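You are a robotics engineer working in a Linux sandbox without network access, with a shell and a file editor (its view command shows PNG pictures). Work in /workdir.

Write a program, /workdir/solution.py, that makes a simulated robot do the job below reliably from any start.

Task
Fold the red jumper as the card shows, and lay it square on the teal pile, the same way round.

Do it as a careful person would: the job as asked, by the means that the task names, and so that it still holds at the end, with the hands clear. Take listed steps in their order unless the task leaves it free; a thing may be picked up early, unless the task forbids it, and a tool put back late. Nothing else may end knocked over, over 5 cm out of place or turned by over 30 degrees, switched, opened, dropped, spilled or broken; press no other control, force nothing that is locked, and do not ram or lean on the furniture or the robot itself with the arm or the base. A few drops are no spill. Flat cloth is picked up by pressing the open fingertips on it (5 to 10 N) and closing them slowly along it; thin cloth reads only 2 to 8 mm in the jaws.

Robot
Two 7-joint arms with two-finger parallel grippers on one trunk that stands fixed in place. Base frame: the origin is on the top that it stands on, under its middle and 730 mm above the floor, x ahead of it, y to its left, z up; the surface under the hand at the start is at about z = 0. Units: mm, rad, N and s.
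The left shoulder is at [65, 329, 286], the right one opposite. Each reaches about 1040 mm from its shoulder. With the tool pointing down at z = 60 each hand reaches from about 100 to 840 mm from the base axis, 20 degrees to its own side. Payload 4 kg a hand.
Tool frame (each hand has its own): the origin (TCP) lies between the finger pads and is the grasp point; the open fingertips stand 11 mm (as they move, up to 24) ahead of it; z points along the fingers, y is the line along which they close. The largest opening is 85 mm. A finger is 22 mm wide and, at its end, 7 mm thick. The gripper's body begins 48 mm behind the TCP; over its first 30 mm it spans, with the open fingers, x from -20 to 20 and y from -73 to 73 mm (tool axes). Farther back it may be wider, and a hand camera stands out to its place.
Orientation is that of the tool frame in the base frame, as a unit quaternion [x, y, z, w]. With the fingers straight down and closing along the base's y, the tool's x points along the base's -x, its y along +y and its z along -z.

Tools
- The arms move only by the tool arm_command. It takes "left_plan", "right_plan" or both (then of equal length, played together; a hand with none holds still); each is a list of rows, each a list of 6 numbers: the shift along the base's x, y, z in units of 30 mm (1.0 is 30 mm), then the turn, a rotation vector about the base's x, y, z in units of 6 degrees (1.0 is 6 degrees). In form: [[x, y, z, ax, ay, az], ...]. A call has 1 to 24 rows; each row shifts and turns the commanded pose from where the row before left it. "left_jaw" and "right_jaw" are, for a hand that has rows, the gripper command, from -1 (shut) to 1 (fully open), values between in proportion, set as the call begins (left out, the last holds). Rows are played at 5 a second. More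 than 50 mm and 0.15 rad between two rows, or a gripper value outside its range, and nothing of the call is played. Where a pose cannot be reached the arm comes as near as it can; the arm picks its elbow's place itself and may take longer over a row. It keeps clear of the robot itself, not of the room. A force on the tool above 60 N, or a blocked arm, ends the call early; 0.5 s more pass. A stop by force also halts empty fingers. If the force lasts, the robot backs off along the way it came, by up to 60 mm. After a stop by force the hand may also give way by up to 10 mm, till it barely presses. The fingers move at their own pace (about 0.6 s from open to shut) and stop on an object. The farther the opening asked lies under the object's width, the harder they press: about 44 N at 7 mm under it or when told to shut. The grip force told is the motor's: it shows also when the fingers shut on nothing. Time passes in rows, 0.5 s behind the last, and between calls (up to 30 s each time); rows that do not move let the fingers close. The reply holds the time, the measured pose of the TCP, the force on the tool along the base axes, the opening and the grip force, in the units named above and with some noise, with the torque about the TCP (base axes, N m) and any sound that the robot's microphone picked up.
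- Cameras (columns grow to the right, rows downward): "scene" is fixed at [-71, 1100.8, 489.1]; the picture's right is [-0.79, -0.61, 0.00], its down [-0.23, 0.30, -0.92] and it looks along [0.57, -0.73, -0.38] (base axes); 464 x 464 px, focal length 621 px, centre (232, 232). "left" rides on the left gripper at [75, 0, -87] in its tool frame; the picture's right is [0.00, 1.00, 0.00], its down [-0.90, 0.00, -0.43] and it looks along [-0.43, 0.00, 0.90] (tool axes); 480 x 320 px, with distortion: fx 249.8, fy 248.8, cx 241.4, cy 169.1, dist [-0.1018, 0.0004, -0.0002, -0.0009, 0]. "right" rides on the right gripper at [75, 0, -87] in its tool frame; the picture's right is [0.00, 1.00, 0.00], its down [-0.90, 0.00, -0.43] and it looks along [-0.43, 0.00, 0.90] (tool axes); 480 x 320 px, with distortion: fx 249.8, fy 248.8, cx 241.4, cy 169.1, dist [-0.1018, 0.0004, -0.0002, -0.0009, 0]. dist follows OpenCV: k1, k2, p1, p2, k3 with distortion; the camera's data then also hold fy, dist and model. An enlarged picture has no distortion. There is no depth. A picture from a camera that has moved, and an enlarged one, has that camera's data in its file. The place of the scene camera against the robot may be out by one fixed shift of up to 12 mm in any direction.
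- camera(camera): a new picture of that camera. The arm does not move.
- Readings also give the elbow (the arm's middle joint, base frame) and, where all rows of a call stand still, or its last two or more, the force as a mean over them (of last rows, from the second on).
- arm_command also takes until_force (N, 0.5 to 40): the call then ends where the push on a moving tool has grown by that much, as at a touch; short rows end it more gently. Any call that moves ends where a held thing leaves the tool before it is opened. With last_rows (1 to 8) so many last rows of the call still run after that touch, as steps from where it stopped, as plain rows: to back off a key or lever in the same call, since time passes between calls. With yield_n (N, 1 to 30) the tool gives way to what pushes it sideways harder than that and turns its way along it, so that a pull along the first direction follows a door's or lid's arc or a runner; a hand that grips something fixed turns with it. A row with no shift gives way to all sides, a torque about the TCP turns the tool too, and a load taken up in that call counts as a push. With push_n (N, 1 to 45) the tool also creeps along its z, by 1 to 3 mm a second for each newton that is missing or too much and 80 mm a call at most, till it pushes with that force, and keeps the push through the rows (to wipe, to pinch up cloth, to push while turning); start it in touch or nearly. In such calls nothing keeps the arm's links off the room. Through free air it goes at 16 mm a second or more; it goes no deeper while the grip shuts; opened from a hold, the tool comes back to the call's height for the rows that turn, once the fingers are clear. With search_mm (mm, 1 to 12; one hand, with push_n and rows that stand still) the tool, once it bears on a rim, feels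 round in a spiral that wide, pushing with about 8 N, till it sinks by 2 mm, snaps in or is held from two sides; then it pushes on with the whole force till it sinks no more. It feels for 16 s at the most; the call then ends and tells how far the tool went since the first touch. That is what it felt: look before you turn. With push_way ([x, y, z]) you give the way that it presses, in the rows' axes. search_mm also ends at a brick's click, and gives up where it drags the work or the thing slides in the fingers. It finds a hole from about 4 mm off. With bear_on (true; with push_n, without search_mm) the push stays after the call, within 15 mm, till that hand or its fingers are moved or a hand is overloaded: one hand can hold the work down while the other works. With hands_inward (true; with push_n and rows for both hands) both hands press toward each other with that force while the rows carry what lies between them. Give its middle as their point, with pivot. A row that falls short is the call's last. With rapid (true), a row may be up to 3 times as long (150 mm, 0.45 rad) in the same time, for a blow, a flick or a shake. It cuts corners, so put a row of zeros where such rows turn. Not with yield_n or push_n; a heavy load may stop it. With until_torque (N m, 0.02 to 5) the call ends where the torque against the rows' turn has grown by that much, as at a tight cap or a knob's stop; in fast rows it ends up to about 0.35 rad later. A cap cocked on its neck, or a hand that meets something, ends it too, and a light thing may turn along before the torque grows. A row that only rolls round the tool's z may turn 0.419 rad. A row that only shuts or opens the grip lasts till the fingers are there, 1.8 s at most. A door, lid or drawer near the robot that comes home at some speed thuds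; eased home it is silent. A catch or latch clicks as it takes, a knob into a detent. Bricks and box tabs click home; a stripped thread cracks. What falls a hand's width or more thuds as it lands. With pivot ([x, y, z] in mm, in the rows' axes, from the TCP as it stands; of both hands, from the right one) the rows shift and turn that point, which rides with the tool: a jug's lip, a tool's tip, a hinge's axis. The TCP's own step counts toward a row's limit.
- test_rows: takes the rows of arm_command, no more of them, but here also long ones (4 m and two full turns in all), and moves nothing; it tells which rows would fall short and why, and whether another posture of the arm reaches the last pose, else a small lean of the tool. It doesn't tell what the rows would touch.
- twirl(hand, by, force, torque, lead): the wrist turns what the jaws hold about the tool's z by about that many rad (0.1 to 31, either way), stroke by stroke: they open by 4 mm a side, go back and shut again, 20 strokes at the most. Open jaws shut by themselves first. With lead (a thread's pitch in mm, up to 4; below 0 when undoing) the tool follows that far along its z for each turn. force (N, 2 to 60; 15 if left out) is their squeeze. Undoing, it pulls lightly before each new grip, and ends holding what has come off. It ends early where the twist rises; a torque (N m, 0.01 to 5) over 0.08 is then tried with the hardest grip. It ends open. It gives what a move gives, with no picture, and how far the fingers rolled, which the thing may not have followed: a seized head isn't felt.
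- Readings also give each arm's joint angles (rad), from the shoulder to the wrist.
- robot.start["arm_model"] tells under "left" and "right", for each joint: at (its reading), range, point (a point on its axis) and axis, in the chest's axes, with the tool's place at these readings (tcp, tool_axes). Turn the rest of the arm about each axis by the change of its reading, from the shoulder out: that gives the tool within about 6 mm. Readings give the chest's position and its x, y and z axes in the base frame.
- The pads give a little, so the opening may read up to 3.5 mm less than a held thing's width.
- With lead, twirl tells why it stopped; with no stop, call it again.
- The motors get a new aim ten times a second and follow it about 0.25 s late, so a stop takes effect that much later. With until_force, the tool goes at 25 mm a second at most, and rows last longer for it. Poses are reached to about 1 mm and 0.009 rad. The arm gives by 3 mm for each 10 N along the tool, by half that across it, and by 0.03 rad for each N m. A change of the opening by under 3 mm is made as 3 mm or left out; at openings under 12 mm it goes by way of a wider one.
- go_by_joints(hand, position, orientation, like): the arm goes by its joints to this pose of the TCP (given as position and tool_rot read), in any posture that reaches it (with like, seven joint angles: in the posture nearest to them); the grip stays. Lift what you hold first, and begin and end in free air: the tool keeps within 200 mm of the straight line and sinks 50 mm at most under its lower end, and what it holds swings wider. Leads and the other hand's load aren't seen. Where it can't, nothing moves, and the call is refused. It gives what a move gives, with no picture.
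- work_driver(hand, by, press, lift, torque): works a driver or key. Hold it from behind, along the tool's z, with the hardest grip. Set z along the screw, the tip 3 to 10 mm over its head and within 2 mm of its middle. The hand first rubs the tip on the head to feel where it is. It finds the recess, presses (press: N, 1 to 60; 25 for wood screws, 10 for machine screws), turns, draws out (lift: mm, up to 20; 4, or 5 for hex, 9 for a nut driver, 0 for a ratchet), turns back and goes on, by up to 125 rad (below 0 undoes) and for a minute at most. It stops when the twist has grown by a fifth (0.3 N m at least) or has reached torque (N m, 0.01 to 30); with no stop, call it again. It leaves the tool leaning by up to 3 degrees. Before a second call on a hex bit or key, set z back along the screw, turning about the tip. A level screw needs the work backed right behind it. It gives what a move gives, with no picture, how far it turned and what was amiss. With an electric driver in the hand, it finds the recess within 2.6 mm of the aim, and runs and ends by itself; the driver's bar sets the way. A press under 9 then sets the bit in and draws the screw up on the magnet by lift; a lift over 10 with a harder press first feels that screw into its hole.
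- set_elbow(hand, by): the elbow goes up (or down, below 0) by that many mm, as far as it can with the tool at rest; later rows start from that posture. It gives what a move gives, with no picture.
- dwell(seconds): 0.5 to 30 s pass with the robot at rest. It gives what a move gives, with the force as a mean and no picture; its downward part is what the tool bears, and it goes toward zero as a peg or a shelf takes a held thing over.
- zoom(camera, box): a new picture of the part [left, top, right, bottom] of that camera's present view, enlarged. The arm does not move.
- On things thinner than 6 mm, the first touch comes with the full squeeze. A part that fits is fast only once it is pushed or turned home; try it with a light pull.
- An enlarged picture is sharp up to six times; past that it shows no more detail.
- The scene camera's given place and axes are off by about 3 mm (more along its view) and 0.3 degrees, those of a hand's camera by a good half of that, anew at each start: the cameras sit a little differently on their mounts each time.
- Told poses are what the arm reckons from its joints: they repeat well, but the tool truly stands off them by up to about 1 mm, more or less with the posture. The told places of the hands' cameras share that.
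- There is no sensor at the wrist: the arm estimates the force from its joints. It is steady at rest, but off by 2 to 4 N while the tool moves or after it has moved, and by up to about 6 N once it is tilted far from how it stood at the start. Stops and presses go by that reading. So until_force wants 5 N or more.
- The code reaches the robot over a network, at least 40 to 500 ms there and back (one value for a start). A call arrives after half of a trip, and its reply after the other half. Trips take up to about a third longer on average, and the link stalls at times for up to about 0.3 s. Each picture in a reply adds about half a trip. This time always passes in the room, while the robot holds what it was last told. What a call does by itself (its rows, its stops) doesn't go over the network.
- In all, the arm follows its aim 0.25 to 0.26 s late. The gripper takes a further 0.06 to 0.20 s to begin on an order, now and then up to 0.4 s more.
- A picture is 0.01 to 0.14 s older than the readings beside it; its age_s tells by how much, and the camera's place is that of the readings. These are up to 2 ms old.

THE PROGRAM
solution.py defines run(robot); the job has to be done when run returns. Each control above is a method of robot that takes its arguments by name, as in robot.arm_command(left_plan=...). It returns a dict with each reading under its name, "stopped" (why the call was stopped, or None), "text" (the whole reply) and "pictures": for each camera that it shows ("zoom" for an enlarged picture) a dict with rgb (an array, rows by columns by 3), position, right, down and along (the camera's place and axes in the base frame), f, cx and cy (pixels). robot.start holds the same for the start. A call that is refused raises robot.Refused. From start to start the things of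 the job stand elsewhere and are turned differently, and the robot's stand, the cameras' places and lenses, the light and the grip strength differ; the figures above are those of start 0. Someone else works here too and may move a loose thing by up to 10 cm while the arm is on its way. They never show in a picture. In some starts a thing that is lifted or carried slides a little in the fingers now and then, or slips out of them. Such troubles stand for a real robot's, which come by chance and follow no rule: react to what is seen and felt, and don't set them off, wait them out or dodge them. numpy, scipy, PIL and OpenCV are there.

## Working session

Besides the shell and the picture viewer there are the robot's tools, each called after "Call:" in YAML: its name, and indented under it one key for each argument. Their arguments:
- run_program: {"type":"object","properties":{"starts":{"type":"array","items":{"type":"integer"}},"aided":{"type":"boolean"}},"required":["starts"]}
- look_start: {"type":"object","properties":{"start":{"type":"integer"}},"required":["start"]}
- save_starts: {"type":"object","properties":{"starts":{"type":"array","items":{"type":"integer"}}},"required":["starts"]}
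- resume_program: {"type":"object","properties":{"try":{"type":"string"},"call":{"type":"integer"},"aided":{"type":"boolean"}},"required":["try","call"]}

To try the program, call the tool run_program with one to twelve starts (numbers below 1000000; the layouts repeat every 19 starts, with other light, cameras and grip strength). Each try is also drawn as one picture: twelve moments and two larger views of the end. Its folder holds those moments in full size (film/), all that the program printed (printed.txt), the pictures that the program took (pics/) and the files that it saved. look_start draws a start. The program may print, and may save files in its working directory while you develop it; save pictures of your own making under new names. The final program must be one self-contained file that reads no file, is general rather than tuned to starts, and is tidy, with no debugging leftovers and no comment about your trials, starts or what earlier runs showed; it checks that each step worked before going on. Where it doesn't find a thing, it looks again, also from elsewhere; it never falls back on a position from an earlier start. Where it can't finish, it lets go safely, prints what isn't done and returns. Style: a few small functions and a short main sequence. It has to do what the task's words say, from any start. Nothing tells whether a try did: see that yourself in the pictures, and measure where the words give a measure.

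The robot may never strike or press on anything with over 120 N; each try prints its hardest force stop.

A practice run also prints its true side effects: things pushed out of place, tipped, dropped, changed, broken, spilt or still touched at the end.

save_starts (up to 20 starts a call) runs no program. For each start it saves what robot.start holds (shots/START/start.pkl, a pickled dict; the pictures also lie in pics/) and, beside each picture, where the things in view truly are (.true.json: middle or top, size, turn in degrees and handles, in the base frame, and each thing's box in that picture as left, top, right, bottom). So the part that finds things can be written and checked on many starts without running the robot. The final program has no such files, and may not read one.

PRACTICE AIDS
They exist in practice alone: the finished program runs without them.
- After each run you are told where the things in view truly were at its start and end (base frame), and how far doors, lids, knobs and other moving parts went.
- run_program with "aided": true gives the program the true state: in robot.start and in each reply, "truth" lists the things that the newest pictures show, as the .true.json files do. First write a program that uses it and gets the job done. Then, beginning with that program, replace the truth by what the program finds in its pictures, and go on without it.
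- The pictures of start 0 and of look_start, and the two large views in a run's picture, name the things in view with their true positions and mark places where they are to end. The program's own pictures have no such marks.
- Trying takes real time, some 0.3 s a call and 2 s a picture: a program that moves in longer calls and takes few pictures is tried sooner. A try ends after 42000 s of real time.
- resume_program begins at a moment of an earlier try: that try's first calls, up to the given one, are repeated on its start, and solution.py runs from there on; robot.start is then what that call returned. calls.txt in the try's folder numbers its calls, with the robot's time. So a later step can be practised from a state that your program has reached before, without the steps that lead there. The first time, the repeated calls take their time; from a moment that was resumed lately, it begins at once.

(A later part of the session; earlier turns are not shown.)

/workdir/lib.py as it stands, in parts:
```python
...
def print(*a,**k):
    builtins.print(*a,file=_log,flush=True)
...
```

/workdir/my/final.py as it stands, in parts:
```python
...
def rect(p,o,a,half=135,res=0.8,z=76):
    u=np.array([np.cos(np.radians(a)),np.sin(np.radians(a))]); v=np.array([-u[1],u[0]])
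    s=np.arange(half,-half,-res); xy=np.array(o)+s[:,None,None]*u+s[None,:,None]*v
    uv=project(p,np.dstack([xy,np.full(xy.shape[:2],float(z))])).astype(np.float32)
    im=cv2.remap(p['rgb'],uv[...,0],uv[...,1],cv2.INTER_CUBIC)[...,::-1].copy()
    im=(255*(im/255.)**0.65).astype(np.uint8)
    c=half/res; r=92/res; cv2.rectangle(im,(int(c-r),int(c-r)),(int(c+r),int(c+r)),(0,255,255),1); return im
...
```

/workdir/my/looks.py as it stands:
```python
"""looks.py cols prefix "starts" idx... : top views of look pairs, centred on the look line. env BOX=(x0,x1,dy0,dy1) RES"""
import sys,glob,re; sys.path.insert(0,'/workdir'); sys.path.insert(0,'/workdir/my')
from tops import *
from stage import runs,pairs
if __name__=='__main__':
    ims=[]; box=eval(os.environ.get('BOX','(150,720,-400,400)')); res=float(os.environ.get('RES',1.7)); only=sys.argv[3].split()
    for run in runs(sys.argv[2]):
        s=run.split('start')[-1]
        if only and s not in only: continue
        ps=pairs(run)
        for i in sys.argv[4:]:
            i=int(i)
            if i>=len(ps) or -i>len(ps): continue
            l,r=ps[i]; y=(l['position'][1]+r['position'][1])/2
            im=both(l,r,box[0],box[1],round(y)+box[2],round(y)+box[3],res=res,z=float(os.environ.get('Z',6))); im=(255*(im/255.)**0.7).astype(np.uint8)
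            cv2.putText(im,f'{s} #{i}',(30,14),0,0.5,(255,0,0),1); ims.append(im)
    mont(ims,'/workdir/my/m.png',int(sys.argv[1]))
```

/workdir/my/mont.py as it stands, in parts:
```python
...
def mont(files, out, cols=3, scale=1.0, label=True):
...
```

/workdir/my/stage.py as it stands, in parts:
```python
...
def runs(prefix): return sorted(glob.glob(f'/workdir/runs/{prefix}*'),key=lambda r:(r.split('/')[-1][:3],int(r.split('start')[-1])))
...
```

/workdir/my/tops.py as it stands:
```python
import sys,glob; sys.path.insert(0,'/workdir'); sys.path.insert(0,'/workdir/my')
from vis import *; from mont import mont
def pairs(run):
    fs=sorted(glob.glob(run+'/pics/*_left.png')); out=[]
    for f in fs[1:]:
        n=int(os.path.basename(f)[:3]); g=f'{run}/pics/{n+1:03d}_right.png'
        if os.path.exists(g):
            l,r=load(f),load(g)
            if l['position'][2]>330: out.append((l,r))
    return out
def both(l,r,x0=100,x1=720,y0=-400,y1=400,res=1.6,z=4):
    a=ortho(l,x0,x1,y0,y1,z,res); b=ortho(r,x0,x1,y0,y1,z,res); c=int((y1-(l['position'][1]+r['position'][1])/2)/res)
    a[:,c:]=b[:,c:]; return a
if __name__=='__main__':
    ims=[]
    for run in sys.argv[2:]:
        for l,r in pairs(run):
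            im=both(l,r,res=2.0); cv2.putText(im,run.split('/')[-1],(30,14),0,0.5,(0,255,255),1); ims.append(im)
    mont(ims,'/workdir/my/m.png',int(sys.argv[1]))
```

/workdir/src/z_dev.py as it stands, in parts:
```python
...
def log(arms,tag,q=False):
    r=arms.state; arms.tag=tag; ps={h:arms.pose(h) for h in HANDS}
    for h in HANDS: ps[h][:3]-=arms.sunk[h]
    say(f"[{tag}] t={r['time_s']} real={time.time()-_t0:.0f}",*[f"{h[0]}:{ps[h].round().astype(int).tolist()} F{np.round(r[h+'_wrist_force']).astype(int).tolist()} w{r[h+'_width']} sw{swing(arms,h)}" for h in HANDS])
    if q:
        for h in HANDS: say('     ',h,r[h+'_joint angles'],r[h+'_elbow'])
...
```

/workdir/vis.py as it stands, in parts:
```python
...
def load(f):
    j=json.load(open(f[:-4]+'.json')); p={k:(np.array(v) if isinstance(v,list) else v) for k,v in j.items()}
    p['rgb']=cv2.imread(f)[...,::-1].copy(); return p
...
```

View /workdir/my/m.png

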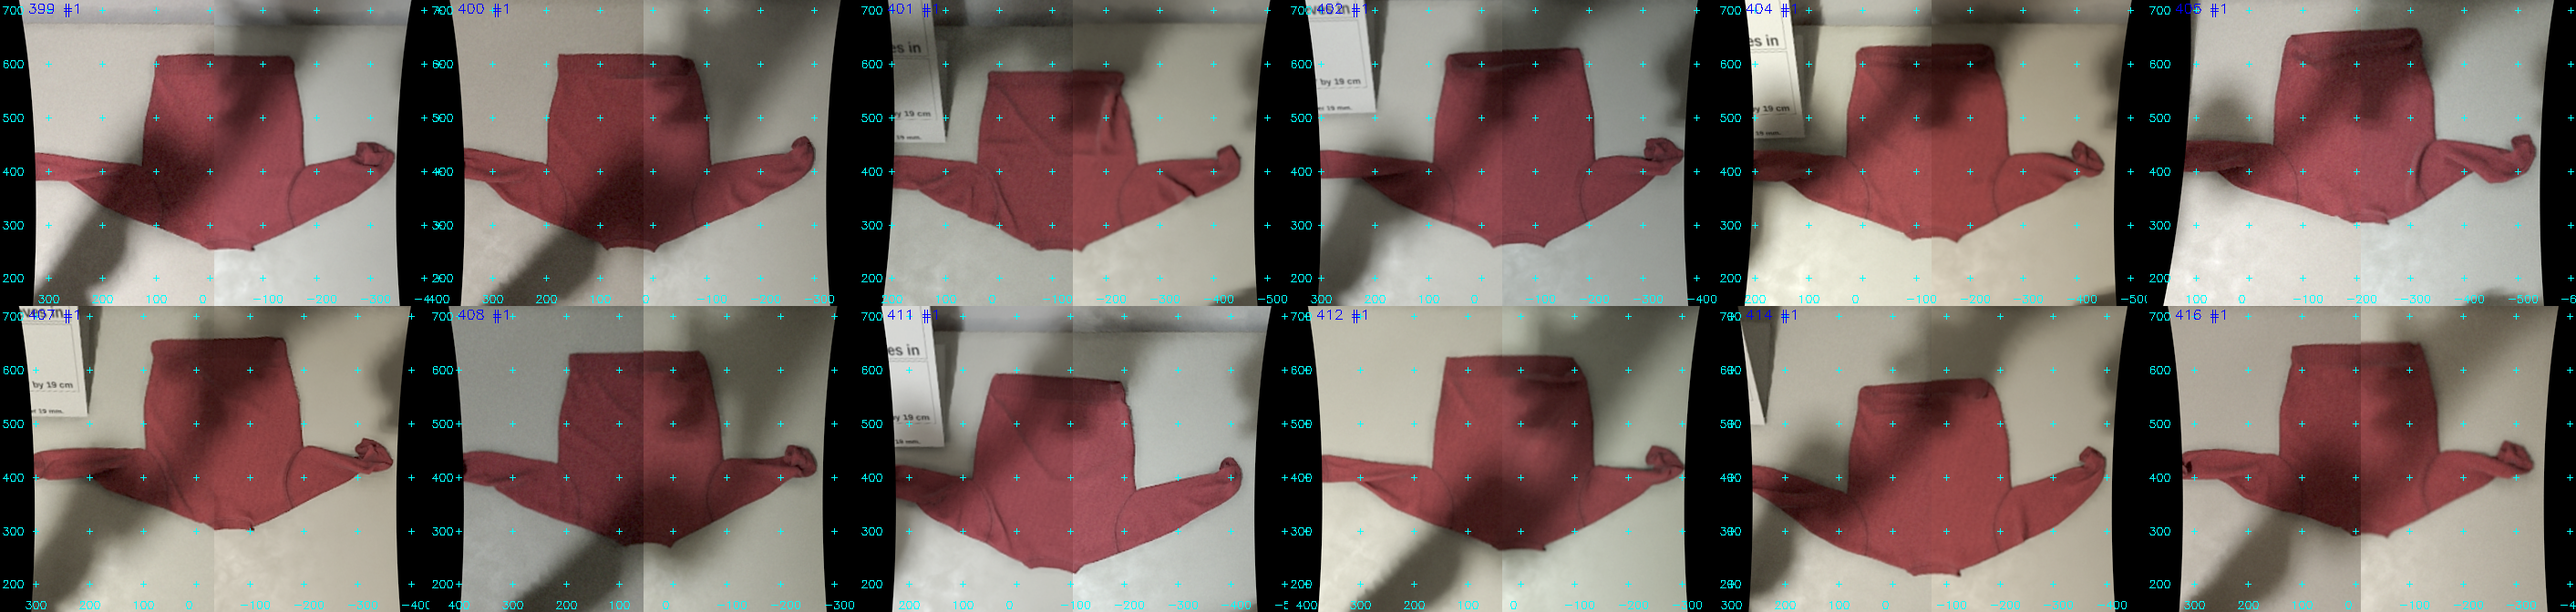

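```bash
cd /workdir && for s in 399 400 402 404 405 407 408 411 412 414 416; do echo "=== $s"; awk '/fold_hem fault/{f=1} f' runs/022_start$s/log.txt | grep -E "^\[(down|shut|lifted|placed)" | cut -c1-170; done; grep TROUBLE runs/022_start401/log.txt runs/022_start411/log.txt runs/022_start404/log.txt | cut -c1-520
```

```text
=== 399
[down] t=211.4 real=1535 l:[293, 41, 6, 89, 12, -12] F[-2, -1, 6] w48.4 sw-2 r:[281, -89, 4, 89, 11, 8] F[-3, -4, 7] w48.4 sw-4
[shut] t=213.8 real=1605 l:[320, 39, 8, 89, 12, -13] F[0, -2, 12] w8.5 sw0 r:[308, -87, 7, 89, 13, 10] F[-2, -2, 13] w7.6 sw-4
[lifted] t=217.7 real=1702 l:[392, 40, 234, 89, 1, -12] F[-1, -2, 1] w7.2 sw12 r:[390, -91, 235, 89, 1, 10] F[-2, -1, -1] w6.8 sw16
[placed] t=226.5 real=1915 l:[310, 683, 70, 105, -40, -23] F[-2, -4, 3] w6.8 sw-18 r:[343, 557, 72, 84, -10, 48] F[-3, -2, 2] w6.8 sw54
=== 400
[down] t=271.2 real=1867 l:[284, 105, 3, 90, 10, -6] F[0, 0, 6] w48.1 sw-2 r:[285, -23, 5, 90, 12, 10] F[0, 1, 3] w48.4 sw-4
[shut] t=273.2 real=1913 l:[310, 103, 7, 90, 13, -8] F[0, 0, 13] w7.2 sw-2 r:[311, -23, 5, 90, 12, 10] F[2, 0, 8] w5.9 sw-4
[lifted] t=276.2 real=1986 l:[388, 105, 236, 90, 0, -12] F[0, -1, 0] w6.5 sw10 r:[388, -24, 235, 90, 0, 10] F[0, 0, 0] w5.6 sw12
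[placed] t=285.5 real=2182 l:[325, 724, 70, 127, -25, -32] F[0, -2, 2] w5.9 sw-6 r:[403, 620, 72, 100, 12, 61] F[-1, -1, 0] w5.2 sw34
=== 402
[down] t=241.5 real=1655 l:[292, -1, 6, 91, 12, -12] F[0, -1, 3] w48.0 sw-2 r:[289, -130, 3, 91, 10, 4] F[-2, 0, 5] w48.4 sw-6
[shut] t=243.8 real=1711 l:[316, -2, 6, 91, 12, -11] F[-1, -2, 6] w4.0 sw-2 r:[316, -128, 6, 90, 13, 5] F[1, 0, 13] w7.5 sw-8
[down] t=250.7 real=1897 l:[294, -1, 5, 91, 12, -12] F[-1, 0, 4] w48.0 sw-2 r:[316, -128, 6, 90, 13, 5] F[1, 0, 13] w7.5 sw-8
[shut] t=252.7 real=1951 l:[320, -2, 5, 91, 13, -12] F[-2, 0, 7] w0.0 sw-2 r:[316, -128, 6, 90, 12, 5] F[1, 0, 13] w7.5 sw-8
[down] t=259.3 real=2112 l:[300, -2, 5, 91, 12, -12] F[-3, 1, 7] w49.1 sw-2 r:[316, -128, 6, 90, 13, 5] F[1, 0, 13] w7.5 sw-8
[shut] t=260.8 real=2145 l:[323, -1, 3, 91, 12, -11] F[-6, 1, 7] w0.0 sw-2 r:[316, -128, 6, 90, 13, 5] F[1, 0, 13] w7.5 sw-8
=== 404
[down] t=246.2 real=1693 l:[311, -59, 6, 92, 12, -14] F[8, 11, 4] w48.4 sw-2 r:[298, -191, 4, 92, 10, -4] F[-6, -9, 3] w47.9 sw-8
[shut] t=248.1 real=1741 l:[335, -60, 9, 91, 13, -13] F[2, 12, 10] w4.8 sw-4 r:[324, -192, 5, 90, 12, -4] F[0, -13, 8] w5.9 sw-10
[down] t=252.5 real=1862 l:[311, -63, 8, 91, 12, -15] F[-1, 3, 8] w47.9 sw-2 r:[325, -190, 5, 90, 12, -6] F[2, -1, 10] w5.6 sw-8
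[shut] t=253.7 real=1893 l:[331, -63, 9, 90, 13, -16] F[-4, 2, 14] w2.5 sw-2 r:[327, -191, 4, 89, 11, -6] F[7, -2, 19] w5.6 sw-6
[down] t=258.2 real=2003 l:[316, -63, 7, 91, 12, -15] F[0, 4, 8] w47.6 sw-2 r:[325, -190, 5, 90, 12, -6] F[2, -1, 7] w5.6 sw-8
[shut] t=259.9 real=2048 l:[334, -62, 8, 90, 13, -16] F[-12, 7, 16] w2.8 sw0 r:[327, -192, 4, 88, 11, -7] F[10, -2, 16] w5.6 sw-6
=== 405
[down] t=261.2 real=1873 l:[348, -143, 5, 92, 13, -12] F[1, 0, 5] w48.1 sw-6 r:[333, -271, 2, 93, 4, 10] F[0, 1, 8] w48.9 sw12
[shut] t=263.2 real=1919 l:[374, -143, 6, 92, 13, -11] F[2, 0, 7] w8.1 sw-4 r:[357, -271, 7, 92, 7, 10] F[2, 2, 12] w5.7 sw12
[lifted] t=266.4 real=1996 l:[441, -139, 235, 92, 1, -12] F[0, 0, -1] w7.5 sw4 r:[445, -268, 236, 92, 2, 10] F[1, -1, 0] w4.7 sw-2
[placed] t=274.6 real=2169 l:[340, 345, 71, 115, -36, -29] F[-2, -1, -1] w7.3 sw-20 r:[392, 226, 70, 109, -30, 7] F[0, 0, 1] w4.7 sw18
=== 407
[down] t=240.5 real=1679 l:[340, 5, 5, 92, 12, -12] F[0, -1, 2] w48.4 sw-2 r:[331, -123, 5, 92, 11, 10] F[-1, -1, 6] w48.4 sw2
[shut] t=242.6 real=1739 l:[365, 5, 6, 92, 13, -12] F[0, 0, 9] w5.3 sw0 r:[357, -122, 5, 92, 12, 11] F[0, -2, 9] w6.8 sw4
[down] t=249.4 real=1908 l:[342, 6, 5, 92, 12, -12] F[-1, 0, 6] w48.0 sw0 r:[357, -122, 5, 92, 12, 11] F[0, -1, 9] w6.8 sw4
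[shut] t=251.2 real=1957 l:[367, 5, 6, 92, 13, -12] F[-2, 0, 10] w4.0 sw0 r:[357, -122, 5, 92, 12, 11] F[0, -1, 9] w6.8 sw4
[down] t=257.0 real=2094 l:[348, 5, 5, 92, 12, -11] F[0, 0, 6] w48.4 sw0 r:[357, -122, 5, 92, 12, 11] F[0, -1, 9] w6.8 sw4
[shut] t=258.9 real=2135 l:[374, 5, 5, 92, 13, -12] F[-1, -1, 7] w2.9 sw0 r:[357, -122, 5, 92, 12, 11] F[0, -1, 9] w6.8 sw4
=== 408
[down] t=275.5 real=1915 l:[305, 121, 4, 91, 10, -7] F[-2, 2, 6] w48.8 sw2 r:[295, -8, 5, 91, 12, 10] F[0, -3, 5] w48.4 sw-4
[shut] t=277.8 real=1972 l:[331, 120, 7, 91, 13, -9] F[-2, 2, 13] w4.9 sw2 r:[321, -6, 5, 90, 12, 10] F[1, 0, 7] w6.5 sw-2
[down] t=284.4 real=2133 l:[308, 120, 4, 90, 10, -8] F[-2, 0, 8] w48.4 sw2 r:[321, -6, 5, 90, 12, 10] F[1, 0, 7] w6.5 sw-2
[shut] t=286.4 real=2179 l:[333, 120, 6, 90, 13, -9] F[-3, 2, 14] w4.0 sw2 r:[321, -6, 5, 90, 12, 10] F[1, 0, 7] w6.5 sw-2
[down] t=293.6 real=2317 l:[313, 120, 4, 90, 10, -8] F[-2, 3, 7] w48.8 sw2 r:[321, -6, 5, 90, 12, 10] F[1, 0, 7] w6.5 sw-2
[shut] t=295.5 real=2345 l:[339, 120, 5, 90, 13, -9] F[-3, 2, 10] w2.3 sw4 r:[321, -6, 5, 90, 12, 10] F[1, 0, 7] w6.5 sw-2
=== 411
[down] t=221.9 real=1590 l:[262, 2, 6, 87, 12, -13] F[-1, 0, 6] w48.0 sw-4 r:[251, -127, 3, 87, 11, -3] F[0, -2, 7] w48.0 sw-6
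[shut] t=223.9 real=1644 l:[289, 0, 7, 87, 12, -12] F[0, 0, 11] w6.8 sw-2 r:[278, -127, 5, 87, 13, 0] F[0, -2, 12] w7.8 sw-12
[lifted] t=227.9 real=1741 l:[364, -2, 234, 87, -1, -12] F[0, -1, 1] w4.7 sw10 r:[358, -132, 235, 87, 0, 10] F[1, 0, 1] w5.9 sw20
[placed] t=236.1 real=1934 l:[332, 440, 71, 68, -37, 6] F[1, -4, 3] w4.7 sw-4 r:[284, 319, 70, 68, -39, 26] F[1, -1, 4] w4.7 sw60
=== 412
[down] t=233.1 real=1674 l:[312, 71, 5, 90, 12, -12] F[1, 0, 3] w48.0 sw2 r:[308, -58, 5, 91, 12, 10] F[0, -2, 5] w48.4 sw-2
[shut] t=235.4 real=1747 l:[340, 70, 8, 90, 13, -12] F[0, 2, 13] w8.2 sw2 r:[334, -56, 7, 90, 13, 10] F[1, 0, 10] w6.2 sw-2
[lifted] t=238.3 real=1833 l:[414, 72, 235, 90, -1, -12] F[1, 1, -2] w6.6 sw8 r:[414, -58, 235, 90, -1, 10] F[1, -1, -1] w5.1 sw12
[placed] t=247.3 real=2040 l:[367, 711, 71, 91, -38, -13] F[-1, -1, -1] w6.6 sw-14 r:[367, 581, 71, 68, -7, 56] F[-2, 1, 1] w5.1 sw44
=== 414
[down] t=225.2 real=1607 l:[250, -9, 6, 93, 12, -14] F[4, 11, 4] w48.6 sw-2 r:[246, -139, 5, 93, 11, -4] F[-2, -9, 1] w47.9 sw-6
[shut] t=227.3 real=1662 l:[275, -8, 6, 91, 13, -12] F[2, 8, 8] w6.6 sw-4 r:[270, -140, 5, 91, 12, -4] F[1, -10, 6] w4.9 sw-8
[down] t=231.8 real=1775 l:[274, -11, 6, 92, 14, -11] F[0, 3, 4] w6.6 sw-6 r:[251, -139, 1, 92, 7, -1] F[1, -5, 8] w48.3 sw-2
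[shut] t=233.6 real=1827 l:[275, -10, 6, 92, 13, -12] F[3, 7, 4] w6.6 sw-4 r:[274, -138, 5, 93, 12, -2] F[-3, -8, 10] w3.8 sw-10
[down] t=238.2 real=1936 l:[274, -12, 6, 92, 13, -11] F[2, 3, 6] w6.6 sw-6 r:[257, -139, 1, 92, 8, -1] F[0, -1, 9] w48.6 sw-4
[shut] t=239.5 real=1968 l:[275, -10, 6, 92, 13, -12] F[2, 4, 4] w6.6 sw-4 r:[280, -139, 4, 93, 12, -2] F[-2, -8, 11] w3.1 sw-12
=== 416
[down] t=264.3 real=2018 l:[333, 48, 5, 90, 12, -12] F[-2, 0, 6] w48.4 sw2 r:[327, -78, 5, 90, 12, 10] F[0, 1, 3] w48.0 sw0
[shut] t=266.5 real=2075 l:[357, 47, 8, 90, 12, -12] F[-4, 1, 12] w7.2 sw2 r:[353, -78, 6, 90, 13, 10] F[1, 0, 8] w6.0 sw0
[lifted] t=269.5 real=2141 l:[434, 49, 236, 90, 2, -12] F[1, -1, -1] w6.8 sw6 r:[434, -80, 235, 90, 1, 10] F[1, 0, -1] w4.4 sw14
[placed] t=280.0 real=2330 l:[385, 730, 70, 64, -37, 9] F[-1, 0, 1] w6.4 sw-18 r:[330, 612, 70, 48, -8, 60] F[1, 1, 1] w4.4 sw50
runs/022_start401/log.txt:   TROUBLE arm_command stopped in row 22 (left hand): the force on the tool passed its limit at 67 N (the readings are from after the stop); the commanded pose is now the measured one [] [([548.7, 1.6, 49.7], [1.642, 1.447, 0.796, 1.979, -1.175, -0.634, -2.082], [38.0, -88.0, 333.1]), ([576.9, -212.8, 33.3], [0.23, 0.918, 0.054, 1.351, -0.086, 1.023, -1.712], [387.0, -259.1, 541.1])]
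runs/022_start411/log.txt:   TROUBLE arm_command stopped in row 7 (left hand): the force on the tool passed its limit at 68 N (the readings are from after the stop); the commanded pose is now the measured one [] [([541.8, 35.5, 42.6], [1.557, 1.354, 0.737, 2.11, -0.904, -0.693, -2.201], [73.1, -81.9, 371.8]), ([568.4, -164.4, 36.6], [0.379, 0.852, 0.129, 1.485, -0.147, 0.845, -1.761], [355.9, -217.8, 563.0])]
runs/022_start411/log.txt:   TROUBLE arm_command stopped in row 2 (left hand): the held thing left the tool; the commanded pose is now the measured one [] [([206.6, 365.9, 153.5], [0.45, -0.007, 0.571, 2.485, 0.098, 0.817, 0.428], [62.8, 336.0, 707.1]), ([331.4, -36.4, 243.2], [0.227, 0.396, -0.822, 1.719, 0.311, 1.164, -0.344], [216.2, -301.9, 675.9])]
runs/022_start404/log.txt:   TROUBLE arm_command stopped in row 13 (right hand): the arm was blocked (forearm on something outside); the commanded pose is now the measured one [] [([330.8, 154.8, 283.6], [0.585, 0.08, -0.007, 1.855, 0.024, 1.22, -1.573], [91.0, 316.1, 705.2]), ([526.9, -208.0, 222.7], [0.168, 0.421, -0.094, 1.614, 0.009, 1.009, -0.627], [230.0, -307.0, 670.1])]
runs/022_start404/log.txt:   TROUBLE arm_command stopped in row 13 (right hand): the arm was blocked (forearm on something outside); the commanded pose is now the measured one [] [([331.6, 154.0, 283.7], [0.518, 0.082, -0.079, 1.852, 0.03, 1.22, -1.583], [92.0, 318.1, 704.9]), ([530.1, -209.6, 223.4], [0.206, 0.419, -0.038, 1.613, -0.009, 1.004, -0.607], [228.0, -300.0, 670.2])]
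runs/022_start404/log.txt:   TROUBLE arm_command None ["left hand out of reach, approached as far as the arm can: row 1 (row 1: the arm can't take that pose from this posture; short by 0.0 mm and 0.052 rad)"] [([327.4, -55.3, 31.8], [0.972, 0.66, 0.003, 2.159, -0.25, -0.044, -2.281], [209.9, 120.1, 618.1]), ([319.7, -187.0, 28.1], [0.949, 0.572, 0.314, 2.468, 0.944, 0.044, -0.058], [198.0, -146.9, 639.0])]
```

```bash
cd /workdir && BOX="(200,690,-150,150)" RES=1.1 Z=12 python3 my/looks.py 9 022 "399 400 402 404 405 407 408 412 416" -2 && cp my/m.png my/m1.png && BOX="(220,540,-150,150)" RES=1.1 Z=22 python3 my/looks.py 9 022 "399 400 402 404 405 407 408 412 416" -1 && python3 -c "
import cv2,numpy as np
a=cv2.imread('my/m1.png'); b=cv2.imread('my/m.png'); cv2.imwrite('my/m.png',np.vstack([a,b]))"
```

```text
(no output)
```

View /workdir/my/m.png

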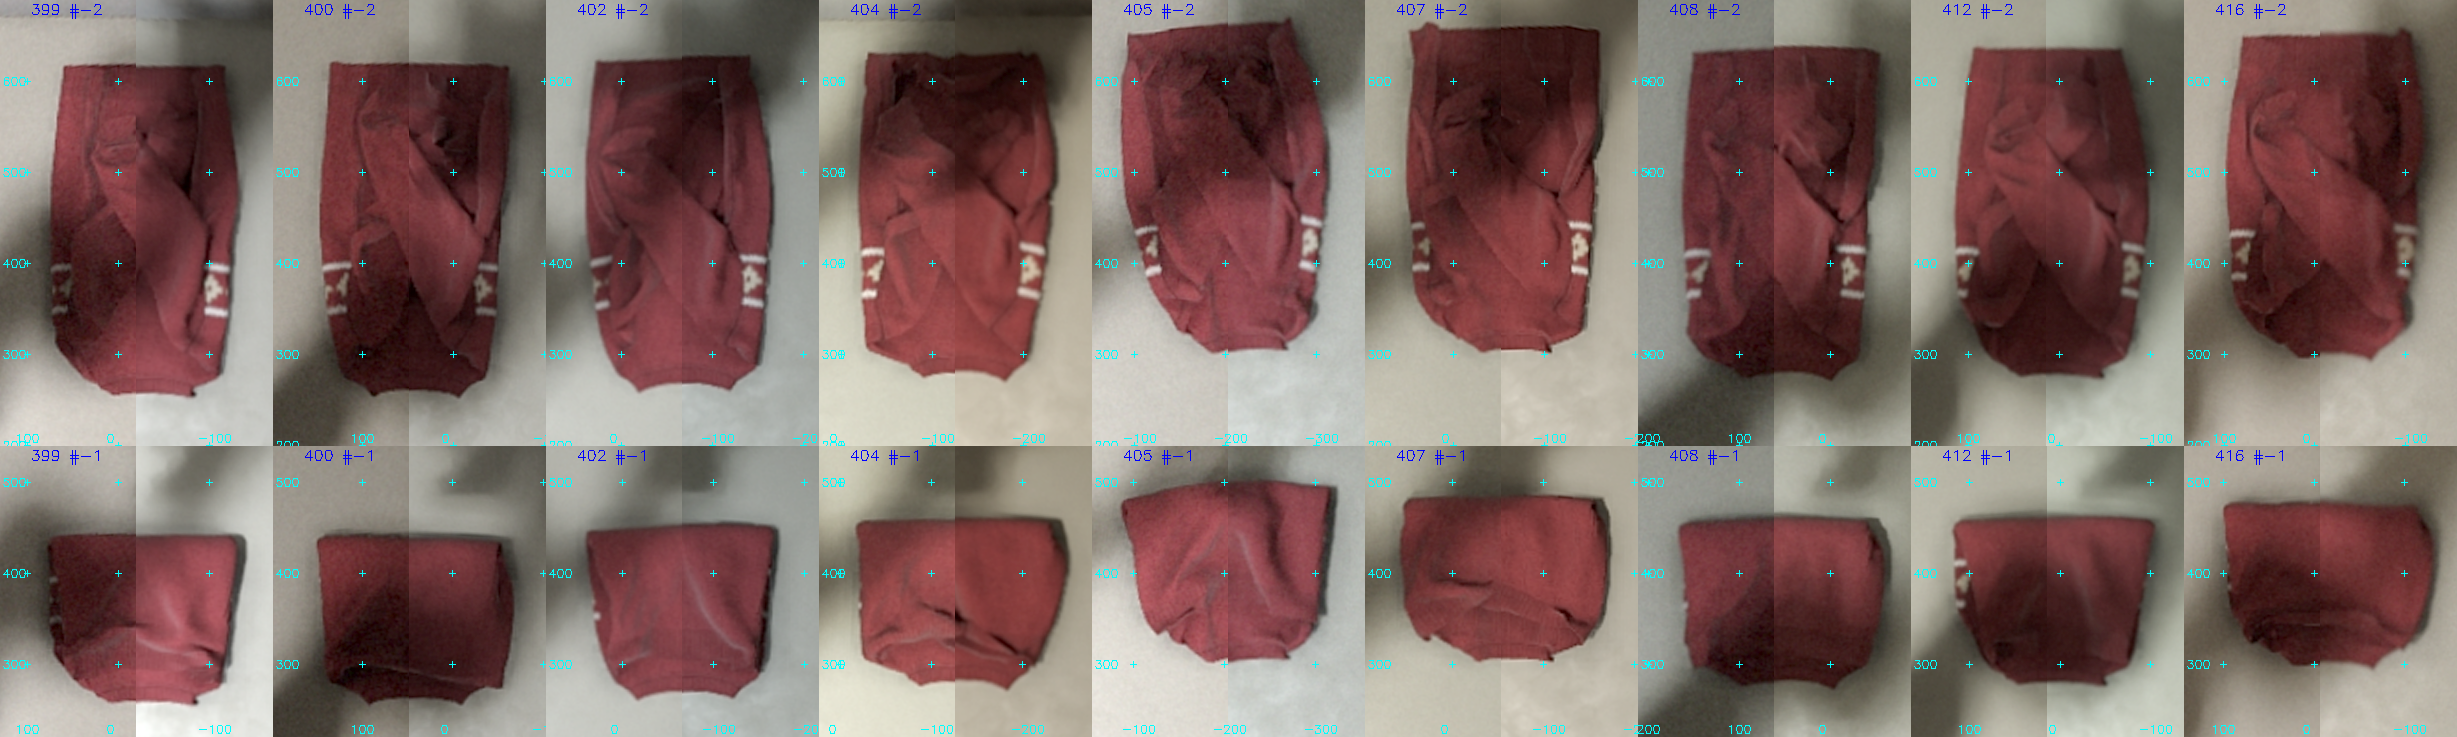

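```bash
cd /workdir && python3 my/final.py 3 022 "399 400 405 411 412 416"
```

```text
(no output)
```

View /workdir/my/m.png

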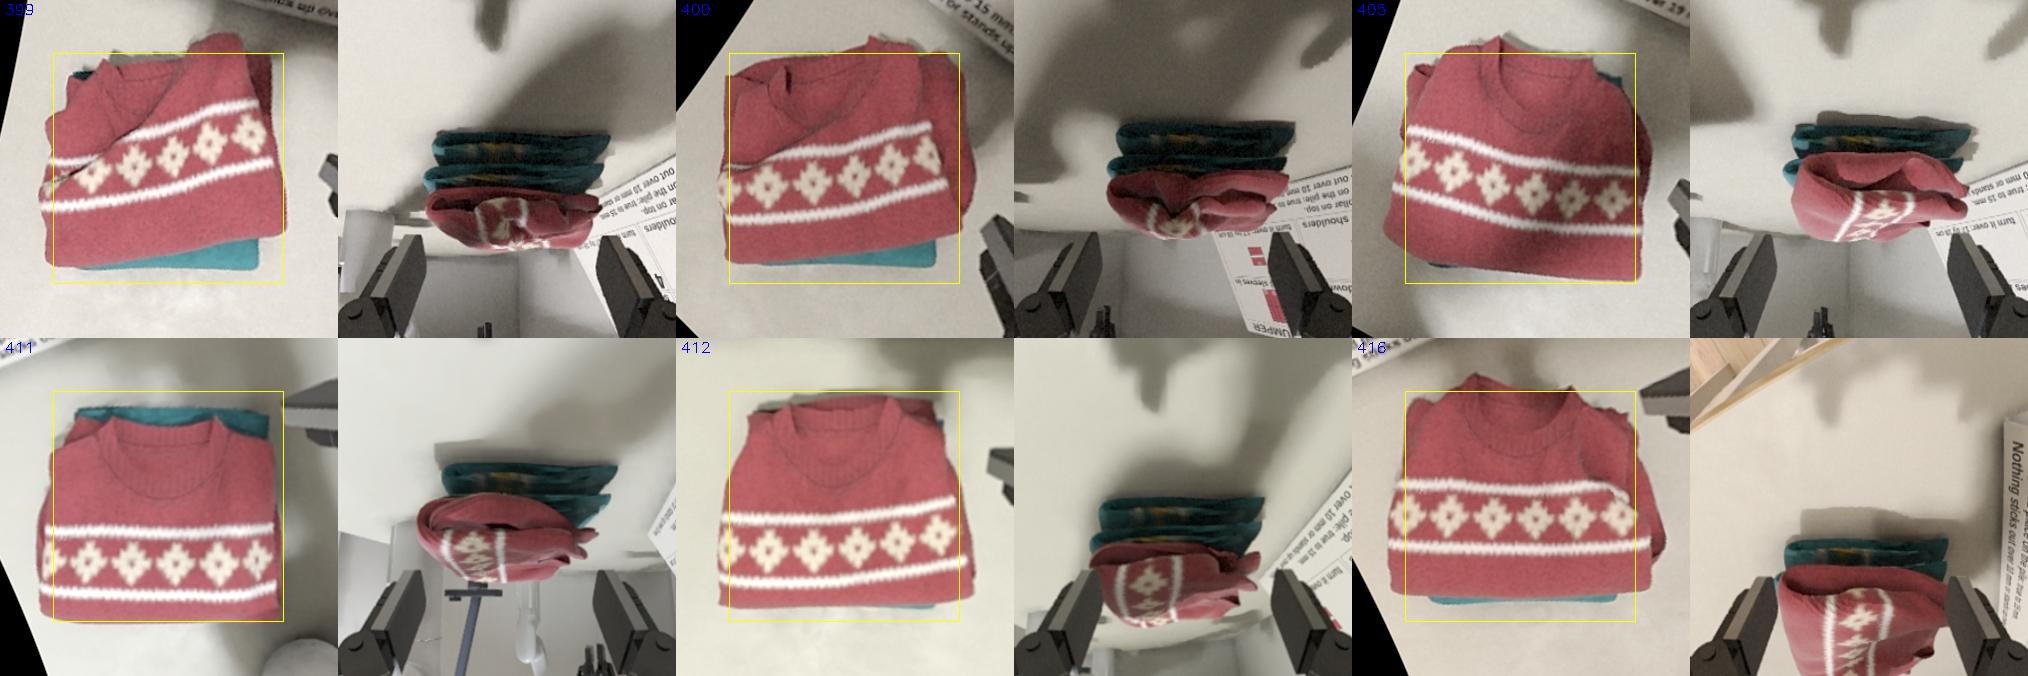

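```bash
cd /workdir && python3 - <<'EOF'
import json,glob
for f in sorted(glob.glob('shots/12/**/*.true.json',recursive=True)):
    for t in json.load(open(f)) if isinstance(json.load(open(f)),list) else json.load(open(f)).get('things',[]):
        print(f.split('/')[-1],t)
EOF
python3 - <<'EOF'
import sys; sys.path.insert(0,'/workdir'); sys.path.insert(0,'/workdir/my')
from tops import *
from final import rect
import re,glob
ims=[]
for s in (399,405,411,412):
    run=f'/workdir/runs/022_start{s}'
    x,y,a=map(float,re.findall(r'RESULT.* pile (\S+) (\S+) (\S+)',open(run+'/log.txt').read())[-1]); fs=sorted(glob.glob(run+'/pics/*_left.png'))
    ims.append(rect(load(fs[0]),(x,y),a,z=45,res=0.55))
mont(ims,'/workdir/my/m.png',4)
EOF
```

```text
000_left.true.json {'name': 'red jumper', 'centre': [394.0, -89.0, 24.0], 'corners': [[297.0, -149.0, 2.0], [473.0, -187.0, 2.0], [467.0, -40.0, 2.0], [348.0, -20.0, 13.0]], 'top_z': 88.0, 'own_corners': [[406.0, 8.0, 5.0], [483.0, -174.0, 3.0], [419.0, -131.0, 9.0], [339.0, -95.0, 3.0]], 'lies_open': 0.2, 'neck': [459.0, -64.0, 1.0], 'box': [74, 57, 187, 169]}
000_left.true.json {'name': 'folding card', 'centre': [555.0, 346.0, 133.0], 'size': [420.0, 193.0, 265.0], 'yaw': -90.0, 'tilt': 0, 'foot_top_z': [0.0, 265.0], 'box': [251, 151, 517, 334]}
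000_left.true.json {'name': 'folded teal jumper', 'centre': [272.0, 388.0, 38.0], 'size': [184.0, 183.0, 26.0], 'yaw': -111.0, 'tilt': 0, 'foot_top_z': [26.0, 51.0], 'box': [335, -33, 484, 123]}
000_right.true.json {'name': 'red jumper', 'centre': [394.0, -89.0, 24.0], 'corners': [[297.0, -149.0, 2.0], [473.0, -187.0, 2.0], [467.0, -40.0, 2.0], [348.0, -20.0, 13.0]], 'top_z': 88.0, 'own_corners': [[406.0, 8.0, 5.0], [483.0, -174.0, 3.0], [419.0, -131.0, 9.0], [339.0, -95.0, 3.0]], 'lies_open': 0.2, 'neck': [459.0, -64.0, 1.0], 'box': [260, 30, 374, 150]}
000_right.true.json {'name': 'folding card', 'centre': [555.0, 346.0, 133.0], 'size': [420.0, 193.0, 265.0], 'yaw': -90.0, 'tilt': 0, 'foot_top_z': [0.0, 265.0], 'box': [394, 133, 516, 307]}
000_right.true.json {'name': 'folded teal jumper', 'centre': [272.0, 388.0, 38.0], 'size': [184.0, 183.0, 26.0], 'yaw': -111.0, 'tilt': 0, 'foot_top_z': [26.0, 51.0], 'box': [504, 65, 510, 79]}
000_scene.true.json {'name': 'red jumper', 'centre': [394.0, -89.0, 24.0], 'corners': [[297.0, -149.0, 2.0], [473.0, -187.0, 2.0], [467.0, -40.0, 2.0], [348.0, -20.0, 13.0]], 'top_z': 88.0, 'own_corners': [[406.0, 8.0, 5.0], [483.0, -174.0, 3.0], [419.0, -131.0, 9.0], [339.0, -95.0, 3.0]], 'lies_open': 0.2, 'neck': [459.0, -64.0, 1.0], 'box': [224, 205, 329, 271]}
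000_scene.true.json {'name': 'folding card', 'centre': [555.0, 346.0, 133.0], 'size': [420.0, 193.0, 265.0], 'yaw': -90.0, 'tilt': 0, 'foot_top_z': [0.0, 265.0], 'box': [0, 125, 189, 464]}
000_scene.true.json {'name': 'folded teal jumper', 'centre': [272.0, 388.0, 38.0], 'size': [184.0, 183.0, 26.0], 'yaw': -111.0, 'tilt': 0, 'foot_top_z': [26.0, 51.0], 'box': [139, 345, 360, 464]}
```

View /workdir/my/m.png

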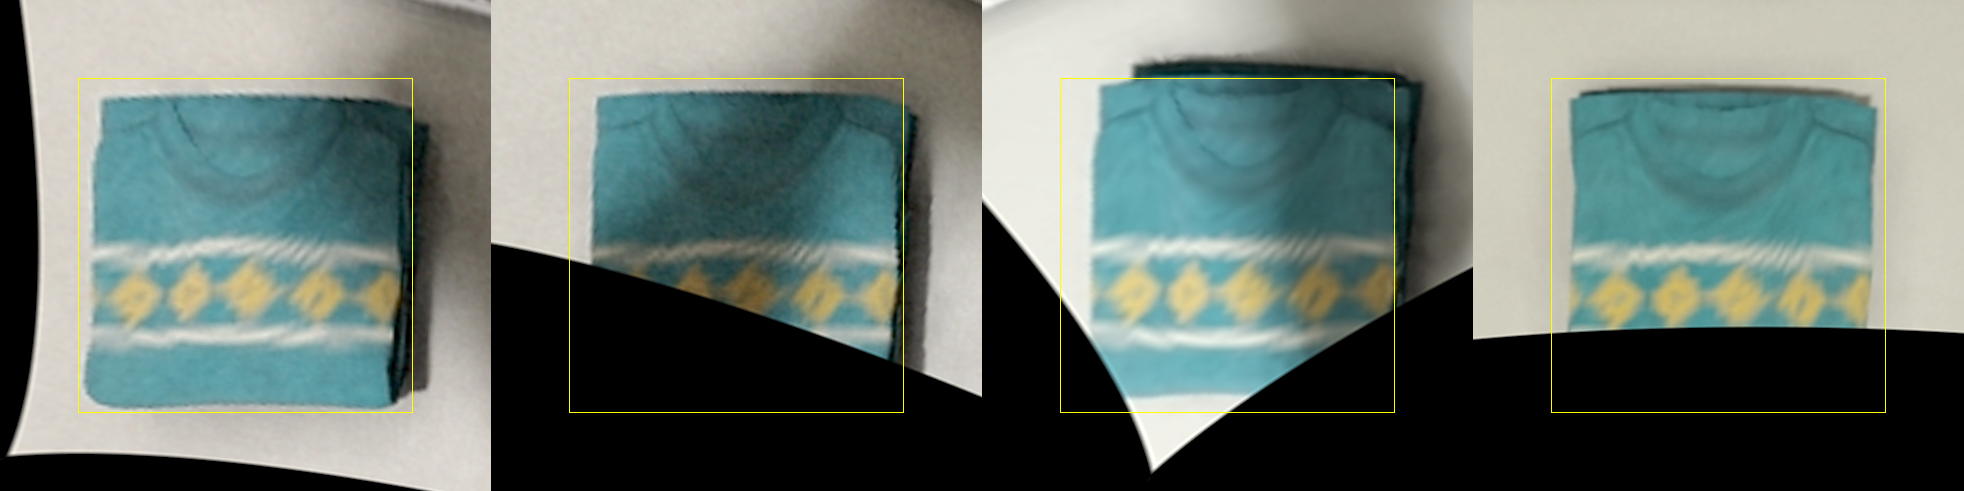

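```bash
cd /workdir && cat > my/ends.py <<'EOF'
"""ends.py cols prefix "starts" idx... : left pictures (by index from the end) in the pile's frame"""
import sys,glob,re; sys.path.insert(0,'/workdir'); sys.path.insert(0,'/workdir/my')
from tops import *
from stage import runs
from final import rect
ims=[]; only=sys.argv[3].split()
for i in sys.argv[4:]:
    for run in runs(sys.argv[2]):
        s=run.split('start')[-1]
        if only and s not in only: continue
        m=re.findall(r'RESULT.* pile (\S+) (\S+) (\S+)',open(run+'/log.txt').read())
        if not m: continue
        x,y,a=map(float,m[-1]); fs=sorted(glob.glob(run+'/pics/*_left.png'))
        im=rect(load(fs[int(i)]),(x,y),a,z=70,half=125,res=float(os.environ.get('RES',0.8))); cv2.putText(im,s+' '+i,(4,14),0,0.5,(255,0,0),1); ims.append(im)
mont(ims,'/workdir/my/m.png',int(sys.argv[1]))
EOF
python3 my/ends.py 6 022 "" -4 -3; for s in 380 381 383 385 388 389 392 395; do echo "== $s $(grep -o "'bite.*'roll': -[0-9]*" runs/020_start$s/log.txt)"; awk '/^    packet/{f=1} f' runs/020_start$s/log.txt | grep -E "^\[(down|shut|lifted)" | sed -e 's/t=[0-9.]* real=[0-9]*//' | cut -c1-150; done
```

```text
== 380 'bite': 38, 'tilt': 8, 'press': 1, 'steps': 3, 'roll': -30
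[down]  l:[263, 26, 4, 90, 8, -12] F[2, 0, 5] w48.4 sw0 r:[266, -101, 3, 91, 7, 7] F[-1, 1, 10] w48.4 sw0
[shut]  l:[270, 26, 7, 90, 8, -12] F[2, 1, 8] w29.5 sw2 r:[273, -100, 6, 90, 8, 7] F[-1, 0, 12] w29.5 sw0
[shut]  l:[276, 26, 8, 91, 8, -12] F[1, 0, 13] w15.6 sw2 r:[279, -100, 7, 91, 8, 8] F[0, -1, 15] w16.1 sw0
[shut]  l:[280, 25, 8, 91, 8, -12] F[-4, 0, 14] w7.6 sw2 r:[284, -100, 8, 91, 8, 8] F[-3, -1, 20] w7.9 sw0
[lifted]  l:[361, 29, 234, 90, 0, -12] F[2, -1, -1] w7.2 sw10 r:[363, -102, 235, 91, 0, 9] F[-1, 3, -1] w6.8 sw8
== 381 'bite': 38, 'tilt': 12, 'press': 1, 'steps': 3, 'roll': -30
[down]  l:[361, 72, 5, 89, 12, -12] F[0, 0, 2] w48.8 sw4 r:[347, -56, 5, 89, 12, 10] F[2, 1, 3] w48.0 sw0
[shut]  l:[368, 72, 6, 89, 12, -12] F[-1, -1, 1] w31.6 sw4 r:[352, -56, 6, 90, 12, 10] F[-1, 0, 5] w32.4 sw0
[shut]  l:[375, 73, 7, 89, 12, -12] F[-2, 0, 5] w16.8 sw4 r:[361, -55, 6, 89, 12, 10] F[2, 2, 4] w15.6 sw0
[shut]  l:[382, 72, 8, 90, 13, -12] F[-2, 0, 10] w7.2 sw4 r:[367, -55, 5, 89, 12, 10] F[0, 2, 8] w7.6 sw0
[lifted]  l:[453, 73, 235, 89, 4, -12] F[-2, 0, -1] w6.8 sw8 r:[452, -57, 235, 89, 4, 10] F[1, 0, 0] w6.8 sw12
== 383 'bite': 30, 'tilt': 12, 'press': 1, 'steps': 3, 'roll': -30
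[down]  l:[337, -49, 6, 94, 13, -11] F[1, 0, 1] w40.2 sw-4 r:[334, -178, 4, 94, 10, 4] F[-1, -1, 5] w40.9 sw0
[shut]  l:[341, -48, 5, 94, 13, -11] F[1, 0, 2] w26.9 sw-2 r:[339, -177, 4, 94, 10, 5] F[-4, 0, 7] w27.3 sw0
[shut]  l:[347, -48, 6, 94, 13, -11] F[2, 0, 3] w12.9 sw-2 r:[345, -177, 5, 94, 11, 6] F[0, 1, 6] w14.3 sw0
[shut]  l:[351, -48, 6, 94, 13, -11] F[0, 0, 6] w8.0 sw-2 r:[350, -176, 5, 94, 12, 6] F[-3, 1, 11] w7.7 sw0
[lifted]  l:[426, -42, 236, 94, 1, -12] F[3, -2, -2] w6.6 sw8 r:[435, -172, 234, 94, 2, 10] F[-1, 1, -2] w5.9 sw10
== 385 'bite': 30, 'tilt': 18, 'press': 1, 'steps': 3, 'roll': -30
[down]  l:[306, -147, 8, 95, 19, -10] F[1, 3, 3] w39.9 sw-16 r:[318, -274, 11, 97, 10, 39] F[0, -1, 1] w40.3 sw34
[shut]  l:[311, -147, 6, 95, 19, -11] F[2, 2, 1] w27.0 sw-16 r:[324, -274, 11, 96, 11, 39] F[0, -1, 0] w25.8 sw34
[shut]  l:[314, -146, 5, 95, 19, -10] F[-1, 2, 3] w11.0 sw-16 r:[328, -273, 10, 96, 11, 38] F[0, -1, 0] w12.9 sw36
[shut]  l:[320, -146, 4, 95, 19, -11] F[0, 3, 5] w4.2 sw-16 r:[334, -273, 9, 96, 12, 38] F[-2, -1, 1] w5.3 sw36
[lifted]  l:[401, -137, 234, 95, 6, -12] F[3, 2, -2] w3.4 sw-4 r:[413, -268, 236, 94, 8, 10] F[2, 2, 0] w5.3 sw2
== 388 'bite': 38, 'tilt': 12, 'press': 1, 'steps': 1, 'roll': -30
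[down]  l:[296, -2, 5, 90, 12, -12] F[-1, 0, 4] w48.5 sw-2 r:[289, -130, 3, 90, 10, 2] F[0, 0, 8] w45.6 sw-6
[shut]  l:[318, -4, 8, 90, 12, -12] F[-1, -1, 9] w8.9 sw-2 r:[311, -129, 7, 90, 13, 4] F[-1, 0, 16] w10.3 sw-8
[lifted]  l:[391, -2, 235, 89, 0, -12] F[-1, -1, -2] w7.7 sw10 r:[391, -132, 234, 90, -1, 9] F[0, 1, -1] w8.4 sw18
== 389 'bite': 38, 'tilt': 18, 'press': 1, 'steps': 3, 'roll': -30
[down]  l:[314, 120, 6, 94, 17, -2] F[-1, -1, 4] w48.4 sw-14 r:[323, -8, 8, 94, 17, 11] F[3, -1, 4] w48.4 sw-10
[shut]  l:[320, 120, 6, 94, 18, -2] F[-1, 0, 4] w32.4 sw-14 r:[329, -9, 7, 93, 17, 11] F[0, 0, 2] w28.9 sw-10
[shut]  l:[328, 120, 5, 94, 18, -3] F[1, 0, 4] w13.7 sw-12 r:[336, -8, 6, 93, 18, 11] F[1, -2, 3] w15.2 sw-10
[shut]  l:[335, 120, 6, 94, 18, -3] F[0, 1, 12] w6.6 sw-12 r:[341, -6, 6, 94, 18, 11] F[0, -2, 8] w7.0 sw-10
[lifted]  l:[413, 127, 236, 93, 0, -12] F[0, -2, -2] w5.1 sw14 r:[421, -3, 235, 94, -1, 10] F[2, 0, 0] w6.6 sw16
== 392 'bite': 30, 'tilt': 12, 'press': 1, 'steps': 3, 'roll': -45
[down]  l:[277, -49, 6, 91, 11, -17] F[3, 2, 6] w40.8 sw0 r:[262, -178, 5, 91, 10, -9] F[0, 0, 6] w39.9 sw0
[shut]  l:[282, -49, 7, 91, 12, -17] F[-2, 3, 8] w26.7 sw0 r:[267, -179, 5, 91, 10, -9] F[1, -1, 4] w26.1 sw0
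[shut]  l:[288, -50, 6, 91, 12, -17] F[-2, 4, 8] w12.3 sw0 r:[271, -179, 4, 91, 10, -9] F[0, -1, 8] w12.9 sw0
[shut]  l:[292, -50, 7, 90, 12, -17] F[-4, 3, 12] w6.3 sw0 r:[276, -179, 4, 91, 11, -8] F[1, 0, 9] w2.1 sw-2
[lifted]  l:[365, -45, 234, 92, 1, -11] F[0, 2, -1] w4.5 sw6 r:[367, -175, 237, 92, 0, 11] F[0, 0, 0] w1.5 sw26
== 395 'bite': 38, 'tilt': 12, 'press': 1, 'steps': 3, 'roll': -45
[down]  l:[309, -8, 6, 92, 12, -12] F[-2, 2, 6] w48.1 sw-2 r:[308, -136, 3, 91, 10, 5] F[0, -1, 7] w48.1 sw-4
[shut]  l:[316, -8, 6, 92, 13, -12] F[-3, 0, 5] w31.2 sw-2 r:[315, -136, 4, 92, 10, 5] F[0, -4, 6] w31.2 sw-4
[shut]  l:[323, -8, 8, 92, 13, -12] F[-2, 4, 10] w16.0 sw-2 r:[322, -135, 5, 92, 12, 6] F[-1, -2, 7] w15.6 sw-4
[shut]  l:[328, -9, 9, 92, 13, -12] F[-3, 1, 14] w7.2 sw-2 r:[329, -135, 6, 92, 12, 7] F[-1, 0, 14] w7.2 sw-4
[lifted]  l:[406, -4, 235, 92, 0, -12] F[-2, -1, -1] w6.8 sw10 r:[409, -134, 235, 92, -1, 10] F[2, -1, 0] w7.2 sw14
```

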